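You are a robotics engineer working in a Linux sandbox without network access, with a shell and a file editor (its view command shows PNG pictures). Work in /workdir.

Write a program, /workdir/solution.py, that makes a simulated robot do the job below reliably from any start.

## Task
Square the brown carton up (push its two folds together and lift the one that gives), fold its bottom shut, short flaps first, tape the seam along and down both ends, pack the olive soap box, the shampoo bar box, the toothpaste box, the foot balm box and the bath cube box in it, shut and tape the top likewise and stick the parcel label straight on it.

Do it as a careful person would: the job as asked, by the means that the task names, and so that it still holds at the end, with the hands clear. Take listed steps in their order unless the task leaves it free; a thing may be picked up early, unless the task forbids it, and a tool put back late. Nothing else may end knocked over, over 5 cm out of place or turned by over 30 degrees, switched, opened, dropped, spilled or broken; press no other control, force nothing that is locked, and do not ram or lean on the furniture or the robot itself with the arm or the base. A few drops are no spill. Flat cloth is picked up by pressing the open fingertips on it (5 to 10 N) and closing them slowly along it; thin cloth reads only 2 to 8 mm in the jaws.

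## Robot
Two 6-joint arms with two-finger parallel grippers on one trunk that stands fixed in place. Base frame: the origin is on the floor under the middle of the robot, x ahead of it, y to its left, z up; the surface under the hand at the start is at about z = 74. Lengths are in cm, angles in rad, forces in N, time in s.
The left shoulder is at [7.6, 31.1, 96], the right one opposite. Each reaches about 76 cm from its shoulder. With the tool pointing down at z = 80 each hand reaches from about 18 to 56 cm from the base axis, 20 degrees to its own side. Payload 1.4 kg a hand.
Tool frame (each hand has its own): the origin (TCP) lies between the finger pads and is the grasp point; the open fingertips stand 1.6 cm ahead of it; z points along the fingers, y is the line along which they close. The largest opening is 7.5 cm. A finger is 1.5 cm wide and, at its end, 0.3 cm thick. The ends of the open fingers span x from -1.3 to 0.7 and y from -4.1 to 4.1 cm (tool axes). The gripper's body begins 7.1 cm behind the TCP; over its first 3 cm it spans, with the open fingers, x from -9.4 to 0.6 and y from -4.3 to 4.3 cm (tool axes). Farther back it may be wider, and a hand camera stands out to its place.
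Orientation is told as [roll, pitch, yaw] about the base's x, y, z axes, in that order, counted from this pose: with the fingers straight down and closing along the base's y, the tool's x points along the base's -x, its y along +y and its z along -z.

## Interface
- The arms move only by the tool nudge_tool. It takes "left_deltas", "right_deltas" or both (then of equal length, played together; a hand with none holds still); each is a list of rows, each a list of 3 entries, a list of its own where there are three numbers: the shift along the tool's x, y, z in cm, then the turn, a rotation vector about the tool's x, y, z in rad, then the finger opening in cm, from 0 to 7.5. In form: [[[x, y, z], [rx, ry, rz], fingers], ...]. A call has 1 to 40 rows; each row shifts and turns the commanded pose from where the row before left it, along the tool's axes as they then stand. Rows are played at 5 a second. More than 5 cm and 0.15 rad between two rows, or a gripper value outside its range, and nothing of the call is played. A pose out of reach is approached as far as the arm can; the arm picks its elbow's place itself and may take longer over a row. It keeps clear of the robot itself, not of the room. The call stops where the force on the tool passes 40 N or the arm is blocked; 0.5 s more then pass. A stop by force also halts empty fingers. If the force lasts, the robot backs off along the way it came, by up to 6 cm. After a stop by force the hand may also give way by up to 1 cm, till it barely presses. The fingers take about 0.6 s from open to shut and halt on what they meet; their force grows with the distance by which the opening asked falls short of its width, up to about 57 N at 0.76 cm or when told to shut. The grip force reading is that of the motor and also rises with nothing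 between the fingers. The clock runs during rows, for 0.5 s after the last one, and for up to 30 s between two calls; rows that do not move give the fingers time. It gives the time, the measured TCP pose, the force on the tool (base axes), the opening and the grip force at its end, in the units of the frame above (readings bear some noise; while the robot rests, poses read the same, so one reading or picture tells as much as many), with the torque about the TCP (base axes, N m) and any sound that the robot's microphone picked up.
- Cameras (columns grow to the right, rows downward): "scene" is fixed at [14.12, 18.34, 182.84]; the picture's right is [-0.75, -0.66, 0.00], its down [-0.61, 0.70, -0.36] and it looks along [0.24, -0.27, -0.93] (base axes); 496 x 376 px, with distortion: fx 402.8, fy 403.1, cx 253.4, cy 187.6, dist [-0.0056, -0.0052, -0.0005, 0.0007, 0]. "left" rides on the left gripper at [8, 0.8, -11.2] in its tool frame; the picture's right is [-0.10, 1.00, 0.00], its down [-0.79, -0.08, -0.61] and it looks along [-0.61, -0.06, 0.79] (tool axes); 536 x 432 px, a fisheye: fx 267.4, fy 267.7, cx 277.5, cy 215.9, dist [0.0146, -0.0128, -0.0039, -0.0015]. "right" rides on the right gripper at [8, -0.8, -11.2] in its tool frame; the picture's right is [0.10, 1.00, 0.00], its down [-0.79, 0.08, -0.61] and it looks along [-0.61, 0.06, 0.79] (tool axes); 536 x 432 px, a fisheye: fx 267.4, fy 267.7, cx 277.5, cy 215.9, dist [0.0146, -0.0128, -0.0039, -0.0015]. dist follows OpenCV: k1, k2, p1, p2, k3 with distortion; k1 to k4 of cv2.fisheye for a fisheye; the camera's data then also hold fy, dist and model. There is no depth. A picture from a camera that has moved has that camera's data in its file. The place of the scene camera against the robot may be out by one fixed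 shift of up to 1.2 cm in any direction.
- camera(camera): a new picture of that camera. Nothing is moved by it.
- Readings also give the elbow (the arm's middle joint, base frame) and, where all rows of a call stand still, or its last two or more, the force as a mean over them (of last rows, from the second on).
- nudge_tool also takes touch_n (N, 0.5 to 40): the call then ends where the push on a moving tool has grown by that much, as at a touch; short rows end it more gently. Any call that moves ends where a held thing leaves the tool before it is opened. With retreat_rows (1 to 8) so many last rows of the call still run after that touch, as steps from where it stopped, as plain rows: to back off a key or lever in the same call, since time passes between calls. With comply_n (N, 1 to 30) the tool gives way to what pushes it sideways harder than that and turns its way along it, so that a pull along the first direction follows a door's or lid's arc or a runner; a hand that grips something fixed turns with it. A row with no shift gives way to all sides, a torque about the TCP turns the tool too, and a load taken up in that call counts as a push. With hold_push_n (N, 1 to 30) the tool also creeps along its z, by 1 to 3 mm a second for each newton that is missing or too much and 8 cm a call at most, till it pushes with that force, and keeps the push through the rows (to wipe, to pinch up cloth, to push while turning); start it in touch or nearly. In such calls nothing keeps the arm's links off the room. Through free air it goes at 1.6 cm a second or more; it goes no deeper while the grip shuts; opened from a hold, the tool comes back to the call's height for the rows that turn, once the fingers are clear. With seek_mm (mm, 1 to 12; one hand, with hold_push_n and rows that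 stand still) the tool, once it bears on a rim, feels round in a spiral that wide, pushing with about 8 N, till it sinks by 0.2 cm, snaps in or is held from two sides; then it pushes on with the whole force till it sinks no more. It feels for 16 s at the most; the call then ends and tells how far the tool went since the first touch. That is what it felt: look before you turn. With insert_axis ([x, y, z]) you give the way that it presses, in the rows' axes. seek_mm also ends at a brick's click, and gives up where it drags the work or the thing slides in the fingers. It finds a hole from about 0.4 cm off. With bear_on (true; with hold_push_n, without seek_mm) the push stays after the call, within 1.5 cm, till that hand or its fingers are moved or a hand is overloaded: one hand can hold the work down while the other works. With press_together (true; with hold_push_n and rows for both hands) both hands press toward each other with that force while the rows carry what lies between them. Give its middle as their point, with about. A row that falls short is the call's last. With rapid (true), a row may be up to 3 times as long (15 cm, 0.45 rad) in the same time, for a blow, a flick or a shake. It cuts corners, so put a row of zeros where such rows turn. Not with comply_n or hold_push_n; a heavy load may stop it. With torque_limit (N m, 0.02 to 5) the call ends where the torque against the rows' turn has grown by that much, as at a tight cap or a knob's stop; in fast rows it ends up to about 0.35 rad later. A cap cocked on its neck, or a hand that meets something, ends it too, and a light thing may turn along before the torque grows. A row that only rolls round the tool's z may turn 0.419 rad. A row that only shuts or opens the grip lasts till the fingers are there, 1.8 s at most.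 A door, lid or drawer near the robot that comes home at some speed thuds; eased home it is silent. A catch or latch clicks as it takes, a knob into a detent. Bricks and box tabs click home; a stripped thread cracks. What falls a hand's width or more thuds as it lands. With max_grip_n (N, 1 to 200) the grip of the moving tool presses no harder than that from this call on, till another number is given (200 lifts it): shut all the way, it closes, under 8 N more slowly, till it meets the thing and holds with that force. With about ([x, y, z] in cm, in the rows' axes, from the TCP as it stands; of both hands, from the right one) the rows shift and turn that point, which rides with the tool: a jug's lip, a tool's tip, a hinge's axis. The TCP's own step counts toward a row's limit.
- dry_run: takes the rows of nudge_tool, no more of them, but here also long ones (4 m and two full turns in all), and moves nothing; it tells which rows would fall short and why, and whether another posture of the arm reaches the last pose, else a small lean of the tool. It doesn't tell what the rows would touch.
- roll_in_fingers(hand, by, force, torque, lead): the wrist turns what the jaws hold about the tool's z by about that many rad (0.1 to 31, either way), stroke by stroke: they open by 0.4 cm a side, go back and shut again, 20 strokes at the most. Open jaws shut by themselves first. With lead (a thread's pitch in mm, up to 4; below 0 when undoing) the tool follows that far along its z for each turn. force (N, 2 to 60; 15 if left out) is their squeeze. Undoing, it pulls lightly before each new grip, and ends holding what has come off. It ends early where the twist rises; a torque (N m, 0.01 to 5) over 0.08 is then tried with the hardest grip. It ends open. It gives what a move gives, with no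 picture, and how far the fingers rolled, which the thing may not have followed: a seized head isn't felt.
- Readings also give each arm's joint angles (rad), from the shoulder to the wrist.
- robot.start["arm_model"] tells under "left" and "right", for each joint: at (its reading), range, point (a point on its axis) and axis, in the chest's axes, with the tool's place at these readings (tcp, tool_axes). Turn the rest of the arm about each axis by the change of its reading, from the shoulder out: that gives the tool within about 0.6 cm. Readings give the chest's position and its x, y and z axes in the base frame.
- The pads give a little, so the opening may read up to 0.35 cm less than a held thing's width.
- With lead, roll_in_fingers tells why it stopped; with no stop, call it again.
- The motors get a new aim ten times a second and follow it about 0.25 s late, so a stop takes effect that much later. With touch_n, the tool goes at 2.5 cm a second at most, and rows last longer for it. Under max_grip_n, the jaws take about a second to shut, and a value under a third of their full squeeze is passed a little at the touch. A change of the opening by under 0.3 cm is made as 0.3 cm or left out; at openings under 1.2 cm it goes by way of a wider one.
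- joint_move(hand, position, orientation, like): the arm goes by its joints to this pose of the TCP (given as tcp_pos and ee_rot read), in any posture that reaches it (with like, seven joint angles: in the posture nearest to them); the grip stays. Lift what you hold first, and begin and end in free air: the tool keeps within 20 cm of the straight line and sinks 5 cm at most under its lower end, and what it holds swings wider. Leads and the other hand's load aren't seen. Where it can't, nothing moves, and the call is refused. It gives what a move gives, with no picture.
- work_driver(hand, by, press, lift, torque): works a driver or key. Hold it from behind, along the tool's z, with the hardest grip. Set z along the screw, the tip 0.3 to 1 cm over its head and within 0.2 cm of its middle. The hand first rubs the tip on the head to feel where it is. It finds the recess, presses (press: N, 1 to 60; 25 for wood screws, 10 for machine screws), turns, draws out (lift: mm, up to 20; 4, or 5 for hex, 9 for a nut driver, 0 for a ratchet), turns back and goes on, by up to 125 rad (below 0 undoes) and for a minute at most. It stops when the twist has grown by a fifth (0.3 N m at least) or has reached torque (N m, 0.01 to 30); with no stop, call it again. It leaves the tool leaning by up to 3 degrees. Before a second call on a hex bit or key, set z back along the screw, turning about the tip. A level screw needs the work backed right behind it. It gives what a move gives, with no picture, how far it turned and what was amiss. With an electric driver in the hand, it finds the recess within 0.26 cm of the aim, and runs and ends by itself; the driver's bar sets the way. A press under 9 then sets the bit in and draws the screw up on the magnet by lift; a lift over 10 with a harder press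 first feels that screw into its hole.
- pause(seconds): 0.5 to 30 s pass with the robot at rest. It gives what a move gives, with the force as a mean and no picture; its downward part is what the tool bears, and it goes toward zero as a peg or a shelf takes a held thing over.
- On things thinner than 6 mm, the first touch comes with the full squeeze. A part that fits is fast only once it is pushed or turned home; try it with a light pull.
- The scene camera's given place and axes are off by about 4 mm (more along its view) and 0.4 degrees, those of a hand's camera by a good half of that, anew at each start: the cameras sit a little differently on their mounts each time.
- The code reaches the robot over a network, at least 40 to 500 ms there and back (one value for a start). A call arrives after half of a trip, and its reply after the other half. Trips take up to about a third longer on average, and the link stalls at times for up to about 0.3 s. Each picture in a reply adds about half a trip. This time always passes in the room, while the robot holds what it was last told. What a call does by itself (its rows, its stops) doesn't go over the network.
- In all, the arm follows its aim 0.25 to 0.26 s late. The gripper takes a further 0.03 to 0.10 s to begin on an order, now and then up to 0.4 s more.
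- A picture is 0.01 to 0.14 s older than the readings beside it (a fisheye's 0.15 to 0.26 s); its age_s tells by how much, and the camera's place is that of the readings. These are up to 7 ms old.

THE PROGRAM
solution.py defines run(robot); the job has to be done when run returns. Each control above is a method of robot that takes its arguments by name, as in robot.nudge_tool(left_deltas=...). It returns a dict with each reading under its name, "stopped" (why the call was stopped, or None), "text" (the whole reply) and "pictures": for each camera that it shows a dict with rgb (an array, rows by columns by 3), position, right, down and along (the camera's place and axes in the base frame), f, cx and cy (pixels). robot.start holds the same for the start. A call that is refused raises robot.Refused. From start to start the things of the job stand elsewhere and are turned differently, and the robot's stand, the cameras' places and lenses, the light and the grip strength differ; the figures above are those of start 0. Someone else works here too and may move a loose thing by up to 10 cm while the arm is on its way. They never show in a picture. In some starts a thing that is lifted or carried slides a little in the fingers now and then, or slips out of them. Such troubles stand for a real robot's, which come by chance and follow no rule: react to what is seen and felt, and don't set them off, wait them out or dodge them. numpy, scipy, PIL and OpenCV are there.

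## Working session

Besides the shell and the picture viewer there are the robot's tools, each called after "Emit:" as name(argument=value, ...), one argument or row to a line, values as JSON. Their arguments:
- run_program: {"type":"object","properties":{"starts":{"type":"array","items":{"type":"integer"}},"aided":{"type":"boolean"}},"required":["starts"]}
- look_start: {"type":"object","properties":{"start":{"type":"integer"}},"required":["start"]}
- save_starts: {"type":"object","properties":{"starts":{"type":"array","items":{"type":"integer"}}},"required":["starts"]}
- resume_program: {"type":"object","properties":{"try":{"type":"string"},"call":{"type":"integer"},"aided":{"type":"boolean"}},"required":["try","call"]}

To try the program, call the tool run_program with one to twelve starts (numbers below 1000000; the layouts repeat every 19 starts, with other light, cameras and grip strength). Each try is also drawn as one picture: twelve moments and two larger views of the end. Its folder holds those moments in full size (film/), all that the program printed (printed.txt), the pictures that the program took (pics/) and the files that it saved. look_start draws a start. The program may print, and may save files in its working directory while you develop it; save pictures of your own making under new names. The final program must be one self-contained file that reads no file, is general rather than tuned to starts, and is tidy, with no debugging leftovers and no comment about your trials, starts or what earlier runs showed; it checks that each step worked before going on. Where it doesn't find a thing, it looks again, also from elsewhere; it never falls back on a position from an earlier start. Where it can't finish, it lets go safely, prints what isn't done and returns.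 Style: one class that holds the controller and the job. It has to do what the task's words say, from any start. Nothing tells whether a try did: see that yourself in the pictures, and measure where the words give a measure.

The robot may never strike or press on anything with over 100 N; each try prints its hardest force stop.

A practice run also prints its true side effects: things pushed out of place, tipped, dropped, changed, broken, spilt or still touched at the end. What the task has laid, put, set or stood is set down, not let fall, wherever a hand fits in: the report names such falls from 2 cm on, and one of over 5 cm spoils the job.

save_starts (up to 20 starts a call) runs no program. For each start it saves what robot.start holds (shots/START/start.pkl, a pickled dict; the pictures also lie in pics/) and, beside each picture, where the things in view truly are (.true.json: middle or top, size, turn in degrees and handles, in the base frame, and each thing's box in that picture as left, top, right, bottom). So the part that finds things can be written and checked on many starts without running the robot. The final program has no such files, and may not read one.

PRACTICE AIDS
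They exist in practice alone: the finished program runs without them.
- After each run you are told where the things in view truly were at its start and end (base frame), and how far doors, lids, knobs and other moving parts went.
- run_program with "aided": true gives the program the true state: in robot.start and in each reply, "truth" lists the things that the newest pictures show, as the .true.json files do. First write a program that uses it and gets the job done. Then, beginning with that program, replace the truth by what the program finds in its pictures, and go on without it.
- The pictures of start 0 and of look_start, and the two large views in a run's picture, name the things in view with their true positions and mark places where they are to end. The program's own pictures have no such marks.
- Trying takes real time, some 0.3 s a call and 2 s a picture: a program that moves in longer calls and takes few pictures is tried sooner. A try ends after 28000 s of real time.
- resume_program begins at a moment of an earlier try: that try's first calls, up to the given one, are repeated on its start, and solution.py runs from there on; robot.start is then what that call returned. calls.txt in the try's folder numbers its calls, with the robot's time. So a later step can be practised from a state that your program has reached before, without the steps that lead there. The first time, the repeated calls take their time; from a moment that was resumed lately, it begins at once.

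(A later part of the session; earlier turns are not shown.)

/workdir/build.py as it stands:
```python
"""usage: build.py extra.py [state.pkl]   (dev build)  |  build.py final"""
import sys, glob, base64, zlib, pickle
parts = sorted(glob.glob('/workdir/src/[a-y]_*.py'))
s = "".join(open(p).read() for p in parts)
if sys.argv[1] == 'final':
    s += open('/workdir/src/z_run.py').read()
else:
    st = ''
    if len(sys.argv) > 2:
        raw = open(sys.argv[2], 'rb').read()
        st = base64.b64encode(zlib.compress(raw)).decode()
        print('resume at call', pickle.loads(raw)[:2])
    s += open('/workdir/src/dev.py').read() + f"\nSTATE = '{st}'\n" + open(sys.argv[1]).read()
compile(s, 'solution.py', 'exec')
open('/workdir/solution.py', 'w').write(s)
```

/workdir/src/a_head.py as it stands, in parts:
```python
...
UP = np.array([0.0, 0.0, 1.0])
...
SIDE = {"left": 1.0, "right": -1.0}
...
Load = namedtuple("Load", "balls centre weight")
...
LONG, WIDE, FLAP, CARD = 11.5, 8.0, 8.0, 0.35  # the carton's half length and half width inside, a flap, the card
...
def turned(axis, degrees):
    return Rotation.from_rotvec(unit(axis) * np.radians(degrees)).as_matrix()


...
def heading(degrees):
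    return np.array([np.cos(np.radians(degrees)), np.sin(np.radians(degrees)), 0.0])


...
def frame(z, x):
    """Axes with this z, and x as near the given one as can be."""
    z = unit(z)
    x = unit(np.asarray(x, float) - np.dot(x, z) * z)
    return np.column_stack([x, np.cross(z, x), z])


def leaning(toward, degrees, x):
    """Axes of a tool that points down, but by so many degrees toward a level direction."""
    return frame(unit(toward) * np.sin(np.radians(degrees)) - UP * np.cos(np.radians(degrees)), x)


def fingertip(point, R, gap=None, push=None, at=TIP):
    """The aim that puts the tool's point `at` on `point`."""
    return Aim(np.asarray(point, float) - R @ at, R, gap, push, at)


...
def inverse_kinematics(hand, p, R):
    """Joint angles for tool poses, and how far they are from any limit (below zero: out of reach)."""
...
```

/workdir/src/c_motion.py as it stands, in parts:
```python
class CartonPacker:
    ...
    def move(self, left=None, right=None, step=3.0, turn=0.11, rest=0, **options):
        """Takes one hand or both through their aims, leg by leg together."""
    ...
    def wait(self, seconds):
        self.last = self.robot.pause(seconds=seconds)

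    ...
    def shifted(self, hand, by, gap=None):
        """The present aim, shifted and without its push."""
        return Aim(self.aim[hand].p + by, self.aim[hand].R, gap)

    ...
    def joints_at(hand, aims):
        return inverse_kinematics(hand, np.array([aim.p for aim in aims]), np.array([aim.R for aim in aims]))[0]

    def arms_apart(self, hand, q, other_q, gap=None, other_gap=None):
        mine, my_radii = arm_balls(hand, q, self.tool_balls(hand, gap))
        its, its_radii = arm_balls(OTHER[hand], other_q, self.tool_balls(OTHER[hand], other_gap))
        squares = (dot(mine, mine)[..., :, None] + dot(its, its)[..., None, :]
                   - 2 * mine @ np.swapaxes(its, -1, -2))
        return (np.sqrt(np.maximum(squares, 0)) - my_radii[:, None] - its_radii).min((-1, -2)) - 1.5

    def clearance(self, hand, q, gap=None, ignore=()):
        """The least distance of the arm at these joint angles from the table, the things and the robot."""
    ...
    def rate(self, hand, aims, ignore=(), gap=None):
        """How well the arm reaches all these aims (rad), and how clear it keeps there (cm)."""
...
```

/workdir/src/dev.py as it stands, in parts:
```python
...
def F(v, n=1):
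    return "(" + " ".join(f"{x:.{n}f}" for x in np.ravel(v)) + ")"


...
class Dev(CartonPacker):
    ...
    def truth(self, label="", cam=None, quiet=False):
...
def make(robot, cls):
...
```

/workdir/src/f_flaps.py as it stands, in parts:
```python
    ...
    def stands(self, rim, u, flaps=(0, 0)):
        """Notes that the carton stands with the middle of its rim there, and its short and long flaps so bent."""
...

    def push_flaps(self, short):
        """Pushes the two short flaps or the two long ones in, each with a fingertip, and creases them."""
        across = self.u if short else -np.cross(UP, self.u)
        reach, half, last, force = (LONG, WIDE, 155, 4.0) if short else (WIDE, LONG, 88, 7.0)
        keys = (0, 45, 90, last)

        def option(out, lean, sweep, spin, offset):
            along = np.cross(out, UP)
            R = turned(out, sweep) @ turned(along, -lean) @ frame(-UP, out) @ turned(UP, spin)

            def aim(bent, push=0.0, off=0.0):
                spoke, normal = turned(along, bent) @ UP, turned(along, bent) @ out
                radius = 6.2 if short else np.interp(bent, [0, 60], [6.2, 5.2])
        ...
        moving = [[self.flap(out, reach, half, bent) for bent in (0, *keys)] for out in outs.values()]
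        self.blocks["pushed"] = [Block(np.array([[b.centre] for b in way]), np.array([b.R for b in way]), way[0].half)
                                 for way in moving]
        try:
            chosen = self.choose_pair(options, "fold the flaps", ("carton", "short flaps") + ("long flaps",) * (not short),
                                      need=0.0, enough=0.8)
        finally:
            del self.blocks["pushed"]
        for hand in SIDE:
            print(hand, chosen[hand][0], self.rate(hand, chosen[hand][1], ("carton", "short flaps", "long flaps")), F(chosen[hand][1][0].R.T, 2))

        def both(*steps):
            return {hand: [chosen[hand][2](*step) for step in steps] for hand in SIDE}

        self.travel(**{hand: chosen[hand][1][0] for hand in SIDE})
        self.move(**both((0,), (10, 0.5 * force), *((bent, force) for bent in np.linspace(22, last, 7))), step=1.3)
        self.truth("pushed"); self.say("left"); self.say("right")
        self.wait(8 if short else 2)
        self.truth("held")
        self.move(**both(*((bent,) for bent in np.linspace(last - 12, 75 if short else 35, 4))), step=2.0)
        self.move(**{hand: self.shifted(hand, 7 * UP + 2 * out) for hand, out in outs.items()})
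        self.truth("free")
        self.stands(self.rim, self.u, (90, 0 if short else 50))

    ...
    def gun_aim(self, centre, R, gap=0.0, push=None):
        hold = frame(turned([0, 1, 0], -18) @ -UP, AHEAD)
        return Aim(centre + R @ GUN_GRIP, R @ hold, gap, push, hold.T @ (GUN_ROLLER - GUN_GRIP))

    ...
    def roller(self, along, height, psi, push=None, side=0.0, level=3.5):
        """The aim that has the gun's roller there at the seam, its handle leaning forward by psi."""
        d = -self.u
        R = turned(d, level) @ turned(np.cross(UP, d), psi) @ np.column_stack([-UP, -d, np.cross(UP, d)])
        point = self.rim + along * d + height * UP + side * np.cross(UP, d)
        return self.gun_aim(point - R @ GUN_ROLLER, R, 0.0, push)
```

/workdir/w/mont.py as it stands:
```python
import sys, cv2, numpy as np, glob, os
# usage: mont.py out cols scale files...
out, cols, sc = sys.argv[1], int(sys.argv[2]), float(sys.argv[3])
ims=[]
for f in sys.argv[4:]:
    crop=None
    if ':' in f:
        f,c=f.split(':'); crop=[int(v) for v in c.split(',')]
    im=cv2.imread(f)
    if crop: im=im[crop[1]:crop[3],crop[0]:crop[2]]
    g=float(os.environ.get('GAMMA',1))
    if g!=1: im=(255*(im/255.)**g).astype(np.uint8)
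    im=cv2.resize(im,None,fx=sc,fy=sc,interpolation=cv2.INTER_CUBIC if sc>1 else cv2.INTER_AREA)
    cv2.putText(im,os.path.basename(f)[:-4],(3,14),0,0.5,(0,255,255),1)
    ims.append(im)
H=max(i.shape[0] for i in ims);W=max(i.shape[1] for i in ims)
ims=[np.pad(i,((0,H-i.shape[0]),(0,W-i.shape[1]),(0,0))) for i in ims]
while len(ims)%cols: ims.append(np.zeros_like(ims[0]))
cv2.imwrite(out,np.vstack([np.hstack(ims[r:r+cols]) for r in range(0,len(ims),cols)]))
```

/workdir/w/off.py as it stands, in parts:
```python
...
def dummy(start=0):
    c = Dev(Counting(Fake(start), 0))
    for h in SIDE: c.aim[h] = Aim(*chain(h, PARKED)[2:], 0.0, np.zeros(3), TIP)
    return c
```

```bash
cd /workdir && P=runs/054_start17/pics && python3 w/mont.py w/m.png 4 2.4 $P/142_left.png:150,0,380,200 $P/145_left.png:150,0,380,200 $P/148_left.png:150,0,380,200 $P/150_left.png:150,0,380,200 $P/152_left.png:150,0,380,200 $P/154_left.png:150,0,380,200 $P/156_left.png:150,0,380,200 $P/158_left.png:150,0,380,200; ls runs/054_start17; tail -30 runs/054_start17/calls.txt | cut -c1-200
```

```text
calls.txt
film
film.png
pics
printed.txt
solution.py
state_end.pkl
96 231.4 s nudge_tool
97 232.8 s nudge_tool
98 232.9 s camera
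99 234.3 s nudge_tool
100 234.4 s camera
101 235.8 s nudge_tool
102 235.9 s camera
103 237.9 s nudge_tool
104 244.3 s nudge_tool
105 246.3 s nudge_tool
106 248.1 s nudge_tool
107 249.2 s nudge_tool
108 249.3 s camera
109 250.3 s nudge_tool
110 251.1 s nudge_tool
111 251.2 s camera
112 252.2 s nudge_tool
113 253.2 s nudge_tool
114 253.3 s camera
115 254.5 s nudge_tool
116 254.6 s camera
117 255.9 s nudge_tool
118 255.9 s camera
119 257.2 s nudge_tool
120 257.2 s camera
121 258.4 s nudge_tool
122 258.5 s camera
123 259.7 s nudge_tool
124 259.7 s camera
125 259.9 s camera
```

View /workdir/w/m.png

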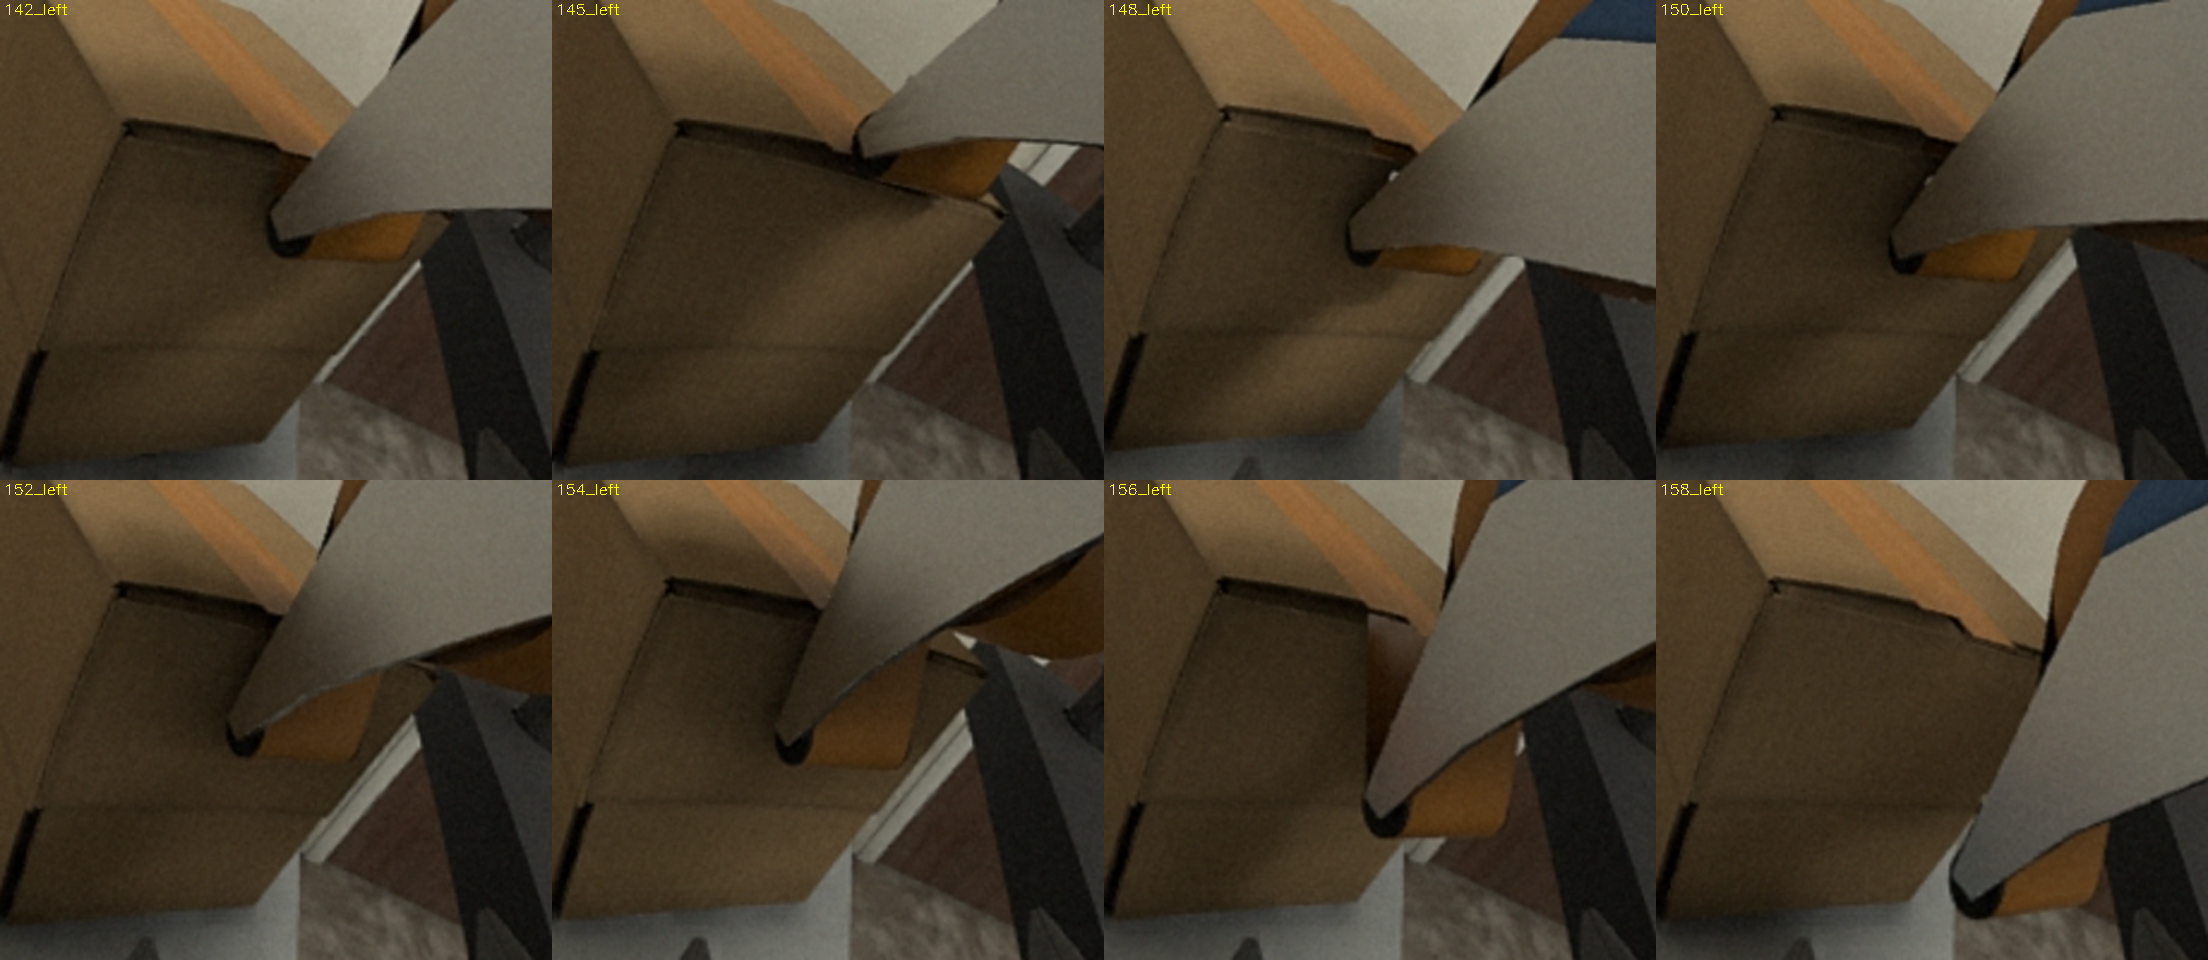

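```bash
cd /workdir && ls runs/054_start17/film && P=runs/054_start17 && python3 w/mont.py w/m.png 2 4 $P/pics/159_scene.png:200,80,400,300 $P/pics/158_left.png:200,0,400,220
```

```text
00_225s.png
01_225s.png
02_236s.png
03_236s.png
04_236s.png
05_249s.png
06_249s.png
07_260s.png
08_260s.png
09_260s.png
10_260s.png
11_260s.png
```

View /workdir/w/m.png

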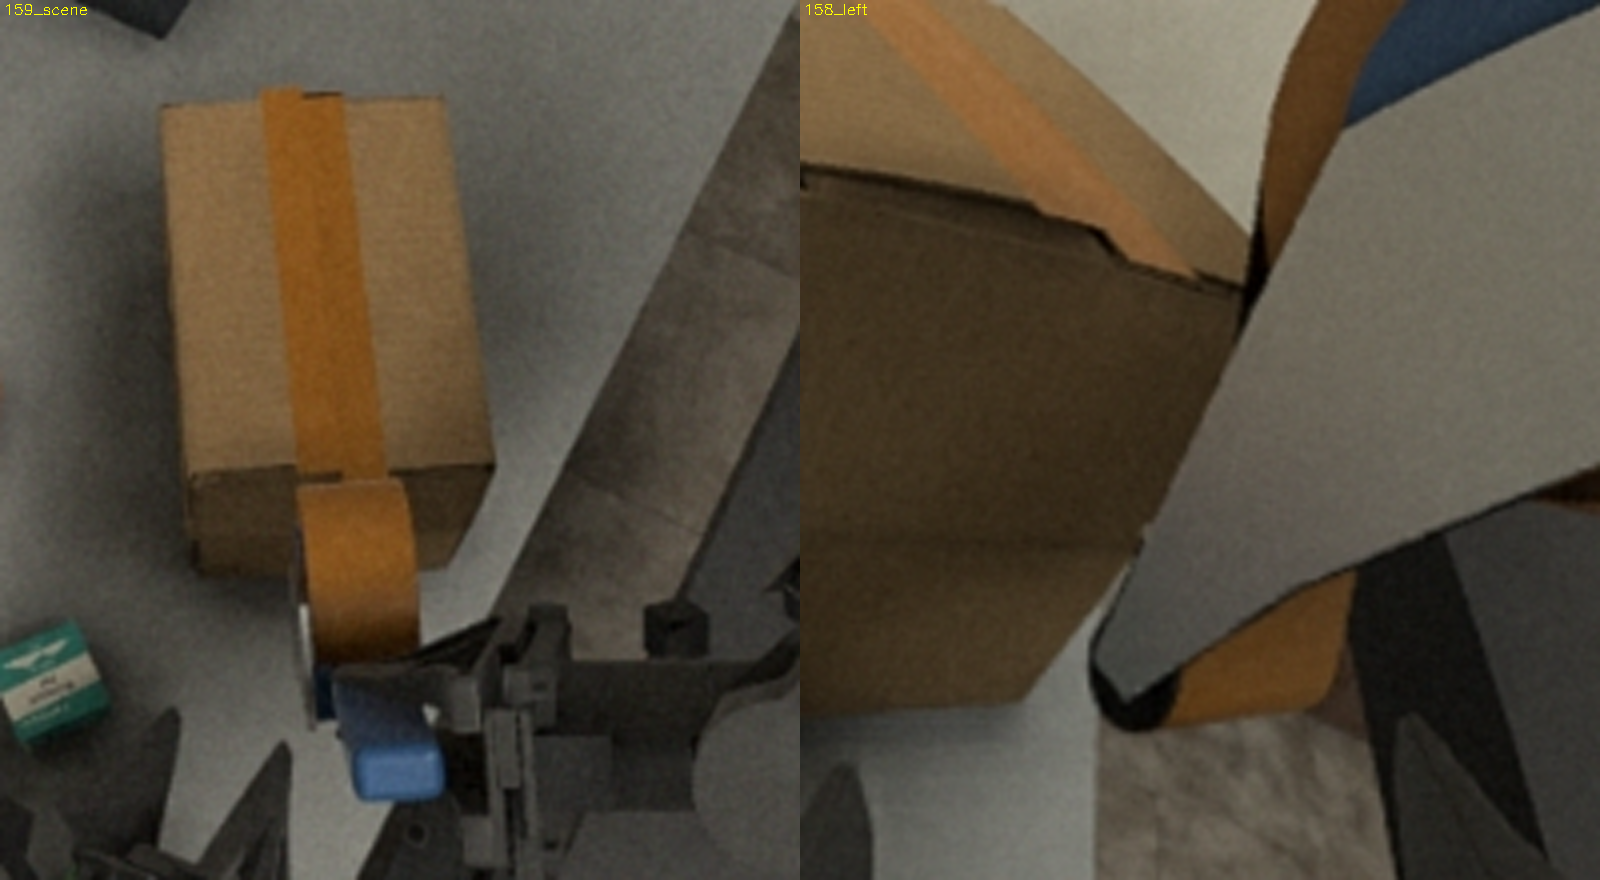

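View /workdir/runs/054_start17/film.png

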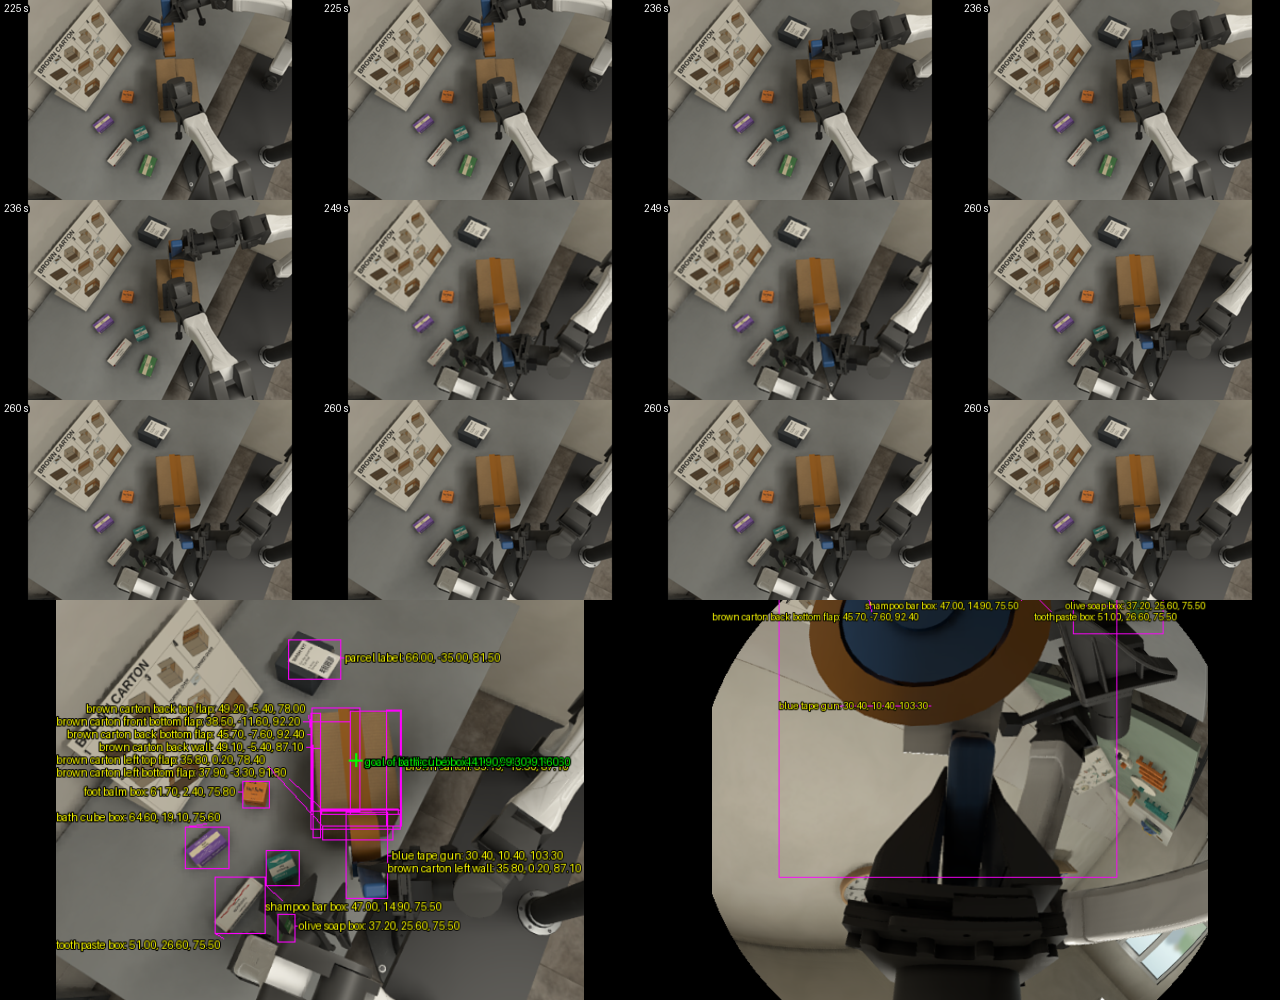

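```bash
cd /workdir
cat w/off.py w/s4.py w/dry.py; cat w/e24.py
```

```text
"""offline harness: from off import *; c=dummy()"""
import glob, pickle, sys
exec("".join(open(p).read() for p in sorted(glob.glob('/workdir/src/[a-y]_*.py'))) + open('/workdir/src/dev.py').read())
class Fake:
    Refused = RuntimeError
    def __init__(s, start=0): s.start = pickle.load(open(f'/workdir/shots/{start}/start.pkl','rb'))
def dummy(start=0):
    c = Dev(Counting(Fake(start), 0))
    for h in SIDE: c.aim[h] = Aim(*chain(h, PARKED)[2:], 0.0, np.zeros(3), TIP)
    return c
from off import *
c=dummy(); c.blocks={"robot":c.blocks["robot"]}
ROLLER = np.array([14.15, -4.8, 0.0])
def gun_tool(roller,d,psi,beta=18,gx=-5.6):
    GR=frame([np.sin(np.radians(beta)),0,-np.cos(np.radians(beta))],[1,0,0]); GRIP=np.array([gx,-1.66,-0.3])
    p=np.radians(psi); x=-UP*np.cos(p)-d*np.sin(p); y=UP*np.sin(p)-d*np.cos(p)
    Rg=np.column_stack([x,y,np.cross(x,y)])
    return roller+Rg@(GRIP-ROLLER),Rg@GR
for de in (90,105,120,135):
  d=heading(de); print("dir",de)
  for yc in range(4,-21,-4):
    row=""
    for xc in range(30,52,3):
        o=np.array([xc,yc,0.]); ms=[]
        for H in (92.6,84.7):
            W=[(-13,H-5,-10),(-13,H+1.2,-5),(0,H+1.2,20),(13,H+1.2,45),(13,H-5,58)]
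            P=[gun_tool(o+d*a+UP*z,d,psi) for a,z,psi in W]
            q,m=inverse_kinematics("right",np.array([p for p,R in P]),np.array([R for p,R in P]))
            ms.append(m.min())
        row+=f" {xc}:{ms[0]:5.2f}/{ms[1]:5.2f}"
    print(f"{yc:4d}",row)
"""runs solution.py against a fake robot that follows exactly (reach check). usage: dry.py"""
import sys, pickle, numpy as np
from scipy.spatial.transform import Rotation
g = {}; exec(open('/workdir/solution.py').read(), g)
class R:
    Refused = RuntimeError
    def __init__(s):
        s.start = pickle.load(open('/workdir/shots/17/start.pkl', 'rb')); s.n = 0; s.t = 0
    def reply(s):
        c = s.c; d = dict(c.last, stopped=None, text="", truth=None)
        for h in ("left", "right"):
            p, Rm = c.command(h, c.aim[h]._replace(push=None)) if False else (c.aim[h].p, c.aim[h].R)
            d[h + "_tcp_pos"] = p; d[h + "_ee_rot"] = Rotation.from_matrix(Rm @ g["TOOL_DOWN"].T).as_euler("xyz"); d[h + "_finger_gap"] = c.aim[h].gap
        return d
    def nudge_tool(s, **k):
        s.n += 1; s.t += 0.5 + 0.2 * len(k.get("left_deltas") or k.get("right_deltas")); return s.reply()
    def camera(s, **k): return s.reply()
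    def pause(s, **k): return s.reply()
r = R(); make = g["make"]
def mk(robot, cls):
    c, st = make(robot, cls); r.c = c; c.mark = lambda n: print("==", n); return c, st
g["make"] = mk
g["run"](r); print("calls", r.n, "time", round(r.t))

def run(robot):
    c, stage = make(robot, Dev)
    t = c.T["brown carton"]
    u = heading(t["yaw"]); v = np.cross(UP, u)
    W = lambda th: np.cos(np.radians(th)) * u + np.sin(np.radians(th)) * v
    o = np.array(t["centre"][:2] + [91.8]) + 8.17 * W(77.7)
    c.blocks["carton"] = [Block(np.array([*o[:2], 87.05]), turned(UP, t["yaw"]), np.array([13, 8.35, 13.05]))]
    def maker(hand, side, sweep):
        def A(th, gap, up=0):
            Y = turned(UP, -0.5 * (th - 77.7) * (th > 90))
            w = Y @ W(th)
            R = turned(np.cross(w, UP), sweep) @ frame(-UP, side * w)
            return Aim(o - SIDE[hand] * 11.6 * Y @ u + (6.0 + up) * UP, R, gap)
        return abs(sweep) / 30, [A(77.7, 3.5, 5), A(77.7, 3.5), A(100, 0), A(125, 0), A(90, 3.5, 5)], A, (side, sweep)
    B = {h: c.choose(h, [maker(h, s, sw) for s in (1, -1) for sw in range(-30, 31, 10)], ("carton",)) for h in SIDE}
    print({h: (B[h][3], c.rate(h, B[h][1], ("carton",))) for h in SIDE})
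    both = lambda *a: {h: B[h][2](*a) for h in SIDE}
    def note(label):
        c.truth(label)
        print("      ", *[F([c.felt(h) @ u, c.felt(h) @ v, c.felt(h)[2]]) + str(c.opening(h)) for h in SIDE])
    c.travel(**both(77.7, 3.5, 5))
    c.move(**both(77.7, 3.5), step=2)
    c.truth("", "left")
    c.move(**both(77.7, 0.0), rest=3, max_grip_n=40); note("shut")
    for th in (100, 125):
        c.move(**both(th, 0.0), turn=0.08); note(th)
    c.move(**both(90, 0.0), turn=0.08); note(90)
    c.move(**both(90, 3.5), rest=2); note("open")
    c.move(**both(90, 3.5, 5)); note("up")
    c.mark("sheared")
    c.park(); c.truth("", "scene")
```

```bash
cd /workdir/w && cat > s7.py <<'EOF'
from off import *
import time
c=dummy(); c.blocks={"robot":c.blocks["robot"]}
hold = c.gun_aim(np.zeros(3), np.eye(3))
balls = [(x, -1.66, 0, 1.8) for x in (-14, -11.5, -9)] + [(14.15, -4.8, z, 1.2) for z in (-1.7, 0, 1.7)]
balls += [(*(np.array([3.7, 1.05, 0]) + 2.6 * heading(a)), 2.8) for a in range(0, 360, 60)]
balls += [(10.5, -3.3, z, 1.6) for z in (-1.4, 1.4)]
balls = np.array(balls); balls[:, :3] = (balls[:, :3] - hold.p) @ hold.R
c.held["right"] = Load(balls, (np.array([1.0, 0.0, -0.3]) - hold.p) @ hold.R, 4.5)
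c.last=dict(c.last,right_finger_gap=2.2)
def test(cx,cy,yaw,H,psi=50,late=False):
    c.stands(np.array([cx,cy,H]),heading(yaw),(90,90))
    d=-c.u; n=np.cross(d,UP)
    P=[(-13,-4.5,-5),(-12,1.5,0),(-3,1.5,10),(2,1.5,15),(7,1.5,25),(10,1.5,psi-10),(13,1,psi),(13,-4.5,psi),(19,-4.5,psi)]
    G=[c.roller(*p) for p in P]
    rr=c.rate("right",G,("carton","walls","short flaps","long flaps","arm"))
    if rr[0]<0.03: return rr,None
    gq=c.joints_at("right",G)[5 if late else 2:]
    A=[];K=[]
    for a,nn,az,le,sp in itertools.product((-6,-3,0,3,6),(0,3,6) if late else (5,6.5),range(-180,180,30),(0,15,30,45,60),range(0,360,45)):
        if le==0 and az: continue
        R=leaning(heading(az),le,heading(az))@turned(UP,sp) if le else frame(-UP,heading(sp))
        A.append(fingertip(c.rim+a*d+nn*n+CARD*UP,R,0.0)); K.append((a,nn,az,le,sp))
    q,m=inverse_kinematics("left",np.array([x.p for x in A]),np.array([x.R for x in A]))
    ok=np.where(m>0.15)[0]
    if not len(ok): return rr,None
    cl=c.clearance("left",q[ok],0.0,("arm","walls","short flaps","long flaps"))
    ok=ok[cl>-0.45]
    ap=np.min([c.arms_apart("left",q[ok],g,0.0) for g in gq],0)
    le=np.array([K[i][3] for i in ok])
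    out=[]
    for lim in (30,45):
        s=np.where(le<=lim,ap,-99); i=s.argmax(); out.append((round(s[i],1),K[ok[i]]))
    return rr,out
for late in (False,True):
  for cx,cy,yaw in ((41,-8,-57),(42,-6,-60),(40,-6,-50),(40,-12,-60),(38,-8,-45),(42,-2,-45),(40,-2,-35)):
    for H in (92.2,84.5):
        rr,o=test(cx,cy,yaw,H,50,late); print(late,cx,cy,yaw,H,F(rr,2),o)
EOF
time python3 s7.py | sed 's/np.float64//g'
```

```text
False 41 -8 -57 92.2 (0.33 5.56) [((-3.9), (6, 5, -60, 30, 90)), ((-3.6), (6, 6.5, -90, 45, 225))]
False 41 -8 -57 84.5 (0.33 0.73) [((-3.4), (6, 5, -90, 30, 135)), ((-2.9), (6, 6.5, -90, 45, 135))]
False 42 -6 -60 92.2 (0.32 6.51) [((-5.5), (6, 6.5, -60, 30, 90)), ((-5.1), (6, 5, -90, 45, 45))]
False 42 -6 -60 84.5 (0.32 1.22) [((-5.5), (6, 5, -120, 15, 0)), ((-5.0), (3, 6.5, -90, 45, 45))]
False 40 -6 -50 92.2 (0.36 3.24) [((-4.0), (6, 5, -60, 30, 45)), ((-3.4), (6, 6.5, -90, 45, 225))]
False 40 -6 -50 84.5 (0.36 0.73) [((-2.6), (6, 6.5, -90, 30, 90)), ((-1.6), (6, 6.5, -90, 45, 180))]
False 40 -12 -60 92.2 (0.30 5.76) [((-3.7), (6, 6.5, -60, 30, 90)), ((-3.3), (6, 5, -60, 45, 90))]
False 40 -12 -60 84.5 (0.30 0.73) [((-2.7), (6, 5, -90, 30, 135)), ((-2.1), (6, 6.5, -90, 45, 135))]
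False 38 -8 -45 92.2 (0.35 -0.10) [((-1.2), (6, 6.5, -120, 30, 45)), ((0.6), (3, 6.5, -120, 45, 0))]
False 38 -8 -45 84.5 (0.35 -0.10) [((-0.5), (6, 6.5, -90, 30, 135)), ((0.4), (6, 6.5, -90, 45, 135))]
False 42 -2 -45 92.2 (0.42 3.41) [((-4.1), (6, 5, -60, 30, 45)), ((-4.0), (6, 6.5, -60, 45, 135))]
False 42 -2 -45 84.5 (0.42 0.73) [((-2.1), (6, 6.5, -90, 30, 0)), ((-2.0), (6, 6.5, -90, 45, 225))]
False 40 -2 -35 92.2 (0.47 -0.60) [((-0.1), (6, 6.5, -120, 30, 45)), ((1.6), (6, 6.5, -120, 45, 0))]
False 40 -2 -35 84.5 (0.47 -0.60) [((0.4), (6, 6.5, -120, 30, 90)), ((1.8), (0, 6.5, -120, 45, 0))]
True 41 -8 -57 92.2 (0.33 5.56) [((-3.9), (6, 6, -60, 30, 45)), ((-3.9), (6, 6, -60, 45, 90))]
True 41 -8 -57 84.5 (0.33 0.73) [((-3.4), (6, 3, -90, 15, 45)), ((-2.8), (6, 6, -90, 45, 135))]
True 42 -6 -60 92.2 (0.32 6.51) [((-5.6), (6, 6, -60, 30, 135)), ((-5.0), (6, 3, -90, 45, 45))]
True 42 -6 -60 84.5 (0.32 1.22) [((-5.1), (6, 3, -120, 30, 0)), ((-5.1), (3, 6, -90, 45, 45))]
True 40 -6 -50 92.2 (0.36 3.24) [((-3.8), (3, 6, -60, 30, 45)), ((-3.3), (6, 3, -60, 45, 90))]
True 40 -6 -50 84.5 (0.36 0.73) [((-2.0), (6, 6, -60, 15, 45)), ((-1.8), (6, 6, -90, 45, 135))]
True 40 -12 -60 92.2 (0.30 5.76) [((-3.5), (6, 6, -60, 30, 90)), ((-3.5), (6, 6, -60, 30, 90))]
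True 40 -12 -60 84.5 (0.30 0.73) [((-2.8), (6, 6, -90, 30, 135)), ((-2.2), (6, 6, -90, 45, 135))]
True 38 -8 -45 92.2 (0.35 -0.10) [((-0.6), (3, 6, -120, 30, 0)), ((0.4), (3, 6, -120, 45, 0))]
True 38 -8 -45 84.5 (0.35 -0.10) [((-0.5), (6, 6, -120, 30, 0)), ((0.3), (6, 6, -90, 45, 135))]
True 42 -2 -45 92.2 (0.42 3.41) [((-4.2), (6, 6, -30, 30, 90)), ((-3.8), (6, 6, -30, 45, 90))]
True 42 -2 -45 84.5 (0.42 0.73) [((-2.3), (3, 6, -60, 30, 45)), ((-2.3), (6, 6, -90, 45, 180))]
True 40 -2 -35 92.2 (0.47 -0.60) [((0.7), (3, 6, -120, 30, 0)), ((1.4), (6, 6, -120, 45, 0))]
True 40 -2 -35 84.5 (0.47 -0.60) [((0.9), (3, 6, -120, 30, 0)), ((1.7), (6, 6, -120, 45, 0))]
real	0m18.275s
user	0m15.527s
sys	0m2.553s
```

```bash
cd /workdir/w && python3 - <<'EOF'
s=open('s7.py').read()
s=s[:s.index('for late in')]
s=s.replace("(19,-4.5,psi)]","(17,-4.5,psi-15)]").replace('("carton","walls","short flaps","long flaps","arm"))','("carton","walls","short flaps","long flaps","arm","table"))')
s+='''
for yaw in (-45,-35,-25,-15):
  for cx,cy in ((39,-8),(42,-8),(45,-8),(39,-3),(42,-3),(45,-3),(42,2),(45,2)):
    row=""
    for H in (92.2,84.5):
        rr,o=test(cx,cy,yaw,H,48,False); row+=f" | {F(rr,2)} "+(" ".join(f"{x[0]:5.1f}" for x in o)+str(o[1][1]) if o else "-")
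    print(yaw,cx,cy,row)
'''
open('s7.py','w').write(s)
EOF
time python3 s7.py | sed 's/np.float64//g'
```

```text
-45 39 -8  | (0.47 4.70)   0.1   1.9(6, 6.5, -90, 45, 135) | (0.47 1.05)   0.6   1.9(6, 6.5, -90, 45, 135)
-45 42 -8  | (0.52 6.76)  -1.5   1.3(6, 6.5, -90, 45, 135) | (0.52 1.90)   0.6   1.9(6, 6.5, -90, 45, 135)
-45 45 -8  | (0.58 7.95)  -1.9   0.0(6, 5, -90, 45, 135) | (0.58 4.23)  -0.1   1.9(6, 6.5, -90, 45, 135)
-45 39 -3  | (0.46 4.62)  -2.1  -0.9(6, 5, -90, 45, 135) | (0.46 1.05)  -1.1  -0.1(6, 5, -90, 45, 135)
-45 42 -3  | (0.51 6.38)  -2.7   0.6(6, 6.5, -90, 45, 0) | (0.51 1.90)  -0.9   0.9(6, 6.5, -90, 45, 0)
-45 45 -3  | (0.56 7.96)  -1.5   0.5(6, 6.5, -90, 45, 0) | (0.56 4.23)  -1.4   1.2(6, 6.5, -90, 45, 0)
-45 42 2  | (0.51 6.12)  -2.8  -2.4(6, 5, -90, 45, 0) | (0.51 1.90)  -2.9  -2.5(3, 6.5, -60, 45, 180)
-45 45 2  | (0.55 7.66)  -3.6  -2.8(6, 6.5, -90, 45, 0) | (0.55 4.23)  -2.3  -2.1(6, 6.5, -90, 45, 0)
-35 39 -8  | (0.53 3.05)   0.5   2.5(-6, 6.5, -90, 45, 135) | (0.53 1.05)   2.0   2.5(-6, 6.5, -90, 45, 135)
-35 42 -8  | (0.53 5.73)   0.5   2.2(0, 6.5, -90, 45, 135) | (0.53 1.49)   1.9   2.5(-6, 6.5, -90, 45, 135)
-35 45 -8  | (0.37 7.67)   0.2   2.2(0, 6.5, -90, 45, 135) | (0.52 3.60)   0.5   2.2(0, 6.5, -90, 45, 135)
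-35 39 -3  | (0.55 3.22)   1.5   2.2(-6, 6.5, -90, 45, 90) | (0.55 1.05)   1.5   2.2(-6, 6.5, -90, 45, 90)
-35 42 -3  | (0.58 5.44)   0.2   2.0(6, 6.5, -90, 45, 135) | (0.59 1.49)   0.8   2.0(6, 6.5, -90, 45, 135)
-35 45 -3  | (0.36 7.54)  -0.1   1.9(6, 6.5, -90, 45, 135) | (0.59 3.60)   0.3   2.0(6, 6.5, -90, 45, 135)
-35 42 2  | (0.51 5.32)  -1.2   0.2(6, 6.5, -90, 45, 0) | (0.60 1.49)  -1.1   0.5(6, 6.5, -90, 45, 0)
-35 45 2  | (0.29 7.05)  -1.2   0.2(6, 6.5, -90, 45, 0) | (0.65 3.60)  -1.1   0.6(6, 6.5, -90, 45, 0)
-25 39 -8  | (0.44 2.05)   1.8   2.5(-6, 6.5, -90, 45, 135) | (0.37 1.05)   1.8   2.5(-6, 6.5, -90, 45, 135)
-25 42 -8  | (0.27 5.30)   1.8   2.3(0, 6.5, -90, 45, 135) | (0.36 1.50)   1.8   2.5(-6, 6.5, -90, 45, 135)
-25 45 -8  | (0.04 6.77)   1.7   2.3(0, 6.5, -90, 45, 135) | (0.37 3.62)   1.8   2.3(0, 6.5, -90, 45, 135)
-25 39 -3  | (0.50 2.08)   1.8   2.5(-6, 6.5, -90, 45, 135) | (0.51 1.05)   1.8   2.5(-6, 6.5, -90, 45, 135)
-25 42 -3  | (0.27 5.29)   1.8   2.5(-6, 6.5, -90, 45, 135) | (0.50 1.50)   1.8   2.5(-6, 6.5, -90, 45, 135)
-25 45 -3  | (0.04 7.00)   1.8   2.3(0, 6.5, -90, 45, 135) | (0.47 3.62)   1.8   2.3(0, 6.5, -90, 45, 135)
-25 42 2  | (0.21 4.86)   1.8   2.5(-6, 6.5, -90, 45, 135) | (0.56 1.50)   1.8   2.5(-6, 6.5, -90, 45, 135)
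-25 45 2  | (-0.02 -99.00) - | (0.41 3.62)   1.8   2.5(-6, 6.5, -90, 45, 135)
-15 39 -8  | (0.17 3.82)   2.0   2.4(-6, 6.5, -90, 45, 90) | (0.17 1.05)   2.2   2.4(-6, 6.5, -90, 45, 90)
-15 42 -8  | (-0.07 -99.00) - | (0.16 1.96)   2.0   2.4(-6, 6.5, -90, 45, 90)
-15 45 -8  | (-0.31 -99.00) - | (0.05 4.12)   2.0   2.4(-6, 6.5, -90, 45, 45)
-15 39 -3  | (0.17 2.23)   2.2   2.4(-6, 6.5, -90, 45, 90) | (0.32 1.05)   2.2   2.4(-6, 6.5, -90, 45, 90)
-15 42 -3  | (-0.06 -99.00) - | (0.32 1.96)   2.2   2.4(-6, 6.5, -90, 45, 90)
-15 45 -3  | (-0.30 -99.00) - | (0.06 4.12)   2.0   2.4(-6, 6.5, -90, 45, 90)
-15 42 2  | (-0.11 -99.00) - | (0.29 1.96)   2.2   2.4(-6, 6.5, -90, 45, 90)
-15 45 2  | (-0.35 -99.00) - | (0.01 -99.00) -
real	0m37.190s
user	0m30.933s
sys	0m5.900s
```

```bash
cd /workdir && cat w/e28.py
grep -n "state_ready\|== ready" -r runs/046_start17/printed.txt; head -30 runs/046_start17/printed.txt
```

```text
def run(robot):
    c, stage = make(robot, Dev)
    t = c.T["brown carton"]
    u = heading(t["yaw"]); v = np.cross(UP, u)
    o = np.array(t["centre"][:2] + [91.8]) + 8.17 * v
    Y = turned(UP, t["yaw"])
    c.blocks["carton"] = [Block(np.array([*o[:2], 87.05]), Y, np.array([11.85, 8.35, 13.05]))]
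    c.blocks["long"] = [Block(np.array([*o[:2], 87.05]) + s * 8.17 * v, Y, np.array([11.85, 0.2, 13.05])) for s in (1, -1)]
    def maker(hand, lean, sweep, spin, offset):
        out = -SIDE[hand] * u
        along = np.cross(UP, out)
        R = turned(out, sweep) @ turned(along, lean) @ frame(-UP, out) @ turned(UP, spin)
        def A(phi, push=0.0, off=0.0, r=6.2):
            spoke, normal = turned(along, -phi) @ UP, turned(along, -phi) @ out
            return fingertip(o + 11.5 * out + offset * along + r * spoke + (0.6 + off) * normal, R, 0.0, -push * normal)
        z = R[:, 2]
        return abs(sweep) / 40 + abs(lean - 35) / 40 + abs(offset) / 10, [A(0, 0, 2.5), A(0), A(45, 4), A(90, 4), A(125, 4)], A, (lean, sweep, spin, offset)
    B = {h: c.choose(h, [maker(h, *k) for k in itertools.product((20, 30, 40), range(-30, 31, 10), (0, 90, -90, 180, 45, -45, 135, -135), (-2, 0, 2))], ("carton", "arm")) for h in SIDE}
    print({h: (B[h][3], c.rate(h, B[h][1], ("carton", "arm"))) for h in SIDE})
    both = lambda *a: {h: B[h][2](*a) for h in SIDE}
    def note(label):
        c.truth(label)
        print("      ", *[F([c.felt(h) @ u, c.felt(h) @ v, c.felt(h)[2]]) + F(c.point(h) - c.aim[h].p - c.aim[h].R @ TIP) for h in SIDE])
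    c.move(**both(0), step=1.5)
    c.move(**{h: [B[h][2](phi, 4) for phi in (15, 30, 50, 70, 90, 110)] for h in SIDE}, step=1.5)
    for top, hold in ((136, 5), (136, 0.5), (136, 10), (136, 25), (147, 0.5), (147, 8)):
        c.move(**{h: [B[h][2](phi, 3) for phi in (110, 125, top)] for h in SIDE}, step=1.5)
        c.truth((top, hold)); c.wait(hold); c.truth("")
        c.move(**{h: [B[h][2](phi, 0) for phi in (120, 100, 70)] for h in SIDE}, step=2); c.truth("free")
    c.wait(20); c.truth("later")
    c.move(**{h: c.shifted(h, 7 * UP - 4 * SIDE[h] * u) for h in SIDE})
    c.mark("shorts")
7:== ready call 50 t=83
{'left': ((30, 0, 0, 0), (np.float64(0.6806312370555359), np.float64(3.0699999999999945))), 'right': ((30, 30, 45, 2), (np.float64(0.20830661122132232), np.float64(1.8920231608191056)))}
14.799695688931
5.695255957405436
1.2399531751409976
2.78198027666601
  T50  wall=90 bbf=1 lbf=-1 rbf=2 ([35.7, -11.7, 87.1], -59.0, 90) 
== ready call 50 t=83
  T51 0 wall=90 bbf=1 lbf=1 rbf=2 ([35.7, -11.7, 87.1], -58.0, 90) 
       (0.4 -0.1 -0.6)(-0.1 0.3 0.0) (0.4 -0.2 0.6)(0.1 -0.0 -0.3)
  T52 15 wall=90 bbf=1 lbf=12 rbf=10 ([35.6, -12.0, 87.2], -57.0, 90) 
       (2.2 0.1 -0.9)(-0.1 0.5 -0.1) (-2.0 -0.3 -0.1)(0.2 -0.4 -0.3)
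  T53 30 wall=90 bbf=1 lbf=24 rbf=19 ([35.7, -12.1, 87.1], -57.0, 90) 
       (3.4 0.1 -1.9)(-0.3 0.6 -0.2) (-3.7 0.1 -1.9)(0.6 -0.8 -0.0)
  T54 45 wall=90 bbf=1 lbf=37 rbf=34 ([35.8, -12.1, 87.1], -57.0, 90) 
       (3.4 -0.0 -3.2)(-0.3 0.8 -0.0) (-3.5 0.1 -2.5)(0.6 -0.7 0.0)
  T55 60 wall=90 bbf=1 lbf=51 rbf=48 ([35.8, -12.0, 87.1], -57.0, 90) 
       (2.7 -0.1 -3.6)(-0.2 0.7 -0.0) (-3.3 0.8 -4.0)(0.6 -0.8 0.3)
  T56 75 wall=90 bbf=1 lbf=63 rbf=70 ([35.8, -12.0, 87.1], -56.0, 90) 
       (2.9 -0.3 -5.2)(-0.1 0.8 0.3) (-2.2 0.7 -4.1)(0.5 -0.6 0.3)
  T57 90 wall=90 bbf=1 lbf=80 rbf=88 ([35.8, -12.0, 87.1], -56.0, 90) 
       (1.9 -0.2 -5.3)(-0.0 0.7 0.4) (-1.6 0.6 -4.2)(0.5 -0.6 0.3)
  T58 105 wall=90 bbf=1 lbf=101 rbf=103 ([35.8, -12.0, 87.1], -56.0, 90) 
       (0.4 -0.4 -4.0)(0.0 0.7 0.1) (-0.8 1.0 -4.9)(0.6 -0.4 0.6)
  T59 120 wall=90 bbf=1 lbf=116 rbf=121 ([35.8, -12.0, 87.1], -56.0, 90) 
       (-1.0 -0.5 -3.4)(0.2 0.3 0.2) (0.8 0.3 -3.4)(0.2 -0.1 0.3)
  T60 135 wall=90 bbf=1 lbf=135 rbf=135 ([35.8, -12.0, 87.1], -56.0, 90) 
       (-2.1 -0.4 -1.6)(0.0 0.2 -0.2) (1.4 0.7 -3.5)(0.2 -0.0 0.5)
  T63 120 wall=90 bbf=1 lbf=118 rbf=127 ([35.8, -12.0, 87.1], -56.0, 90) 
       (-0.8 -0.2 -1.8)(0.1 0.3 -0.1) (1.1 -0.5 -0.8)(0.1 -0.1 -0.3)
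  T64 105 wall=90 bbf=1 lbf=102 rbf=112 ([35.8, -12.0, 87.1], -56.0, 90) 
```

```bash
cd /workdir && python3 - <<'EOF'
s=open('src/f_flaps.py').read()
s=s.replace('def push_flaps(self, short):','def push_flaps(self, short, last, force, hold):')
s=s.replace('reach, half, last, force = (LONG, WIDE, 155, 4.0) if short else (WIDE, LONG, 88, 7.0)','reach, half = (LONG, WIDE) if short else (WIDE, LONG)')
s=s.replace('keys = (0, 45, 90, last)','keys = (0, 45, min(90, last), last)')
s=s.replace('''        self.wait(8 if short else 2)
''','''        while hold > 0:
            self.wait(min(hold, 30)); hold -= 30
''')
s=s.replace("np.linspace(last - 12, 75 if short else 35, 4)","np.linspace(last - 12, last - 70, 4)")
s=s.replace('''        for hand in SIDE:
            print(hand, chosen[hand][0], self.rate(hand, chosen[hand][1], ("carton", "short flaps", "long flaps")), F(chosen[hand][1][0].R.T, 2))
''','')
open('src/f_flaps.py','w').write(s)
EOF
cat > w/e32.py <<'EOF'

def run(robot):
    c, stage = make(robot, Dev)
    c.blocks = {k: v for k, v in c.blocks.items() if k not in ("long",)}
    t = c.T["brown carton"]
    u = heading(t["yaw"]); v = np.cross(UP, u)
    c.stands(np.array(t["centre"][:2] + [92.2]) + 8.17 * v, u)
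    for last, hold, test in ((120, 3, 0), (120, 30, 0), (120, 60, 1), (128, 30, 1), (134, 30, 1), (140, 30, 1), (146, 30, 1)):
        print("SHORT", last, hold)
        c.push_flaps(True, last, 3.0, hold)
        if test:
            c.push_flaps(False, 45, 10.0, 4)
            T = c.truth("", "scene", True)
            if T and T["back bottom flap"]["now"] > 14: break
            t = c.T["brown carton"]; u = heading(t["yaw"]); v = np.cross(UP, u)
            c.stands(np.array(t["centre"][:2] + [92.2]) + 8.17 * v, u, (90, 0))
EOF
python3 build.py w/e32.py runs/046_start17/state_ready.pkl && time python3 w/dry.py | tail -5
```

```text
resume at call (50, 'ready')
SHORT 120 60
[62]  l at=(39.7 -2.5 89.2) e=(0.0 0.0 0.0) f=(-0.8 1.3 -2.6) g=0.0 
[62]  r at=(45.7 -12.5 89.2) e=(0.0 0.0 -0.0) f=(0.8 -1.3 -2.6) g=0.0 
[68]  l at=(46.6 -5.1 96.5) e=(-0.0 0.0 0.0) f=(-6.1 -3.6 -7.1) g=0.0 
[68]  r at=(38.8 -9.8 96.5) e=(-0.0 -0.0 -0.0) f=(6.1 3.6 -7.1) g=0.0 Traceback (most recent call last):
  File "/workdir/w/dry.py", line 23, in <module>
    g["run"](r); print("calls", r.n, "time", round(r.t))
    ~~~~~~~~^^^
  File "<string>", line 824, in run
  File "<string>", line 670, in push_flaps
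  File "<string>", line 266, in move
Trouble: the left arm does not reach far enough

real	0m4.859s
user	0m4.880s
sys	0m0.089s
```

```bash
cd /workdir && python3 - <<'EOF'
s=open('src/f_flaps.py').read()
s=s.replace("np.linspace(last - 12, last - 70, 4)","np.linspace(last - 12, max(last - 70, 0), 4)")
s=s.replace('''        self.move(**{hand: self.shifted(hand, 7 * UP + 2 * out) for hand, out in outs.items()})
''','''        self.move(**{hand: self.shifted(hand, 5 * UP + 2 * out if short else 2 * out) for hand, out in outs.items()})
''')
open('src/f_flaps.py','w').write(s)
EOF
python3 build.py w/e32.py runs/046_start17/state_ready.pkl && time python3 w/dry.py | tail -3
```

```text
resume at call (50, 'ready')
[112]  l at=(46.6 -5.1 96.5) e=(-0.0 0.0 0.0) f=(-6.1 -3.6 -7.1) g=0.0 
[112]  r at=(38.8 -9.8 96.5) e=(-0.0 -0.0 -0.0) f=(6.1 3.6 -7.1) g=0.0 
calls 48 time 126
real	0m10.949s
user	0m11.087s
sys	0m0.064s
```

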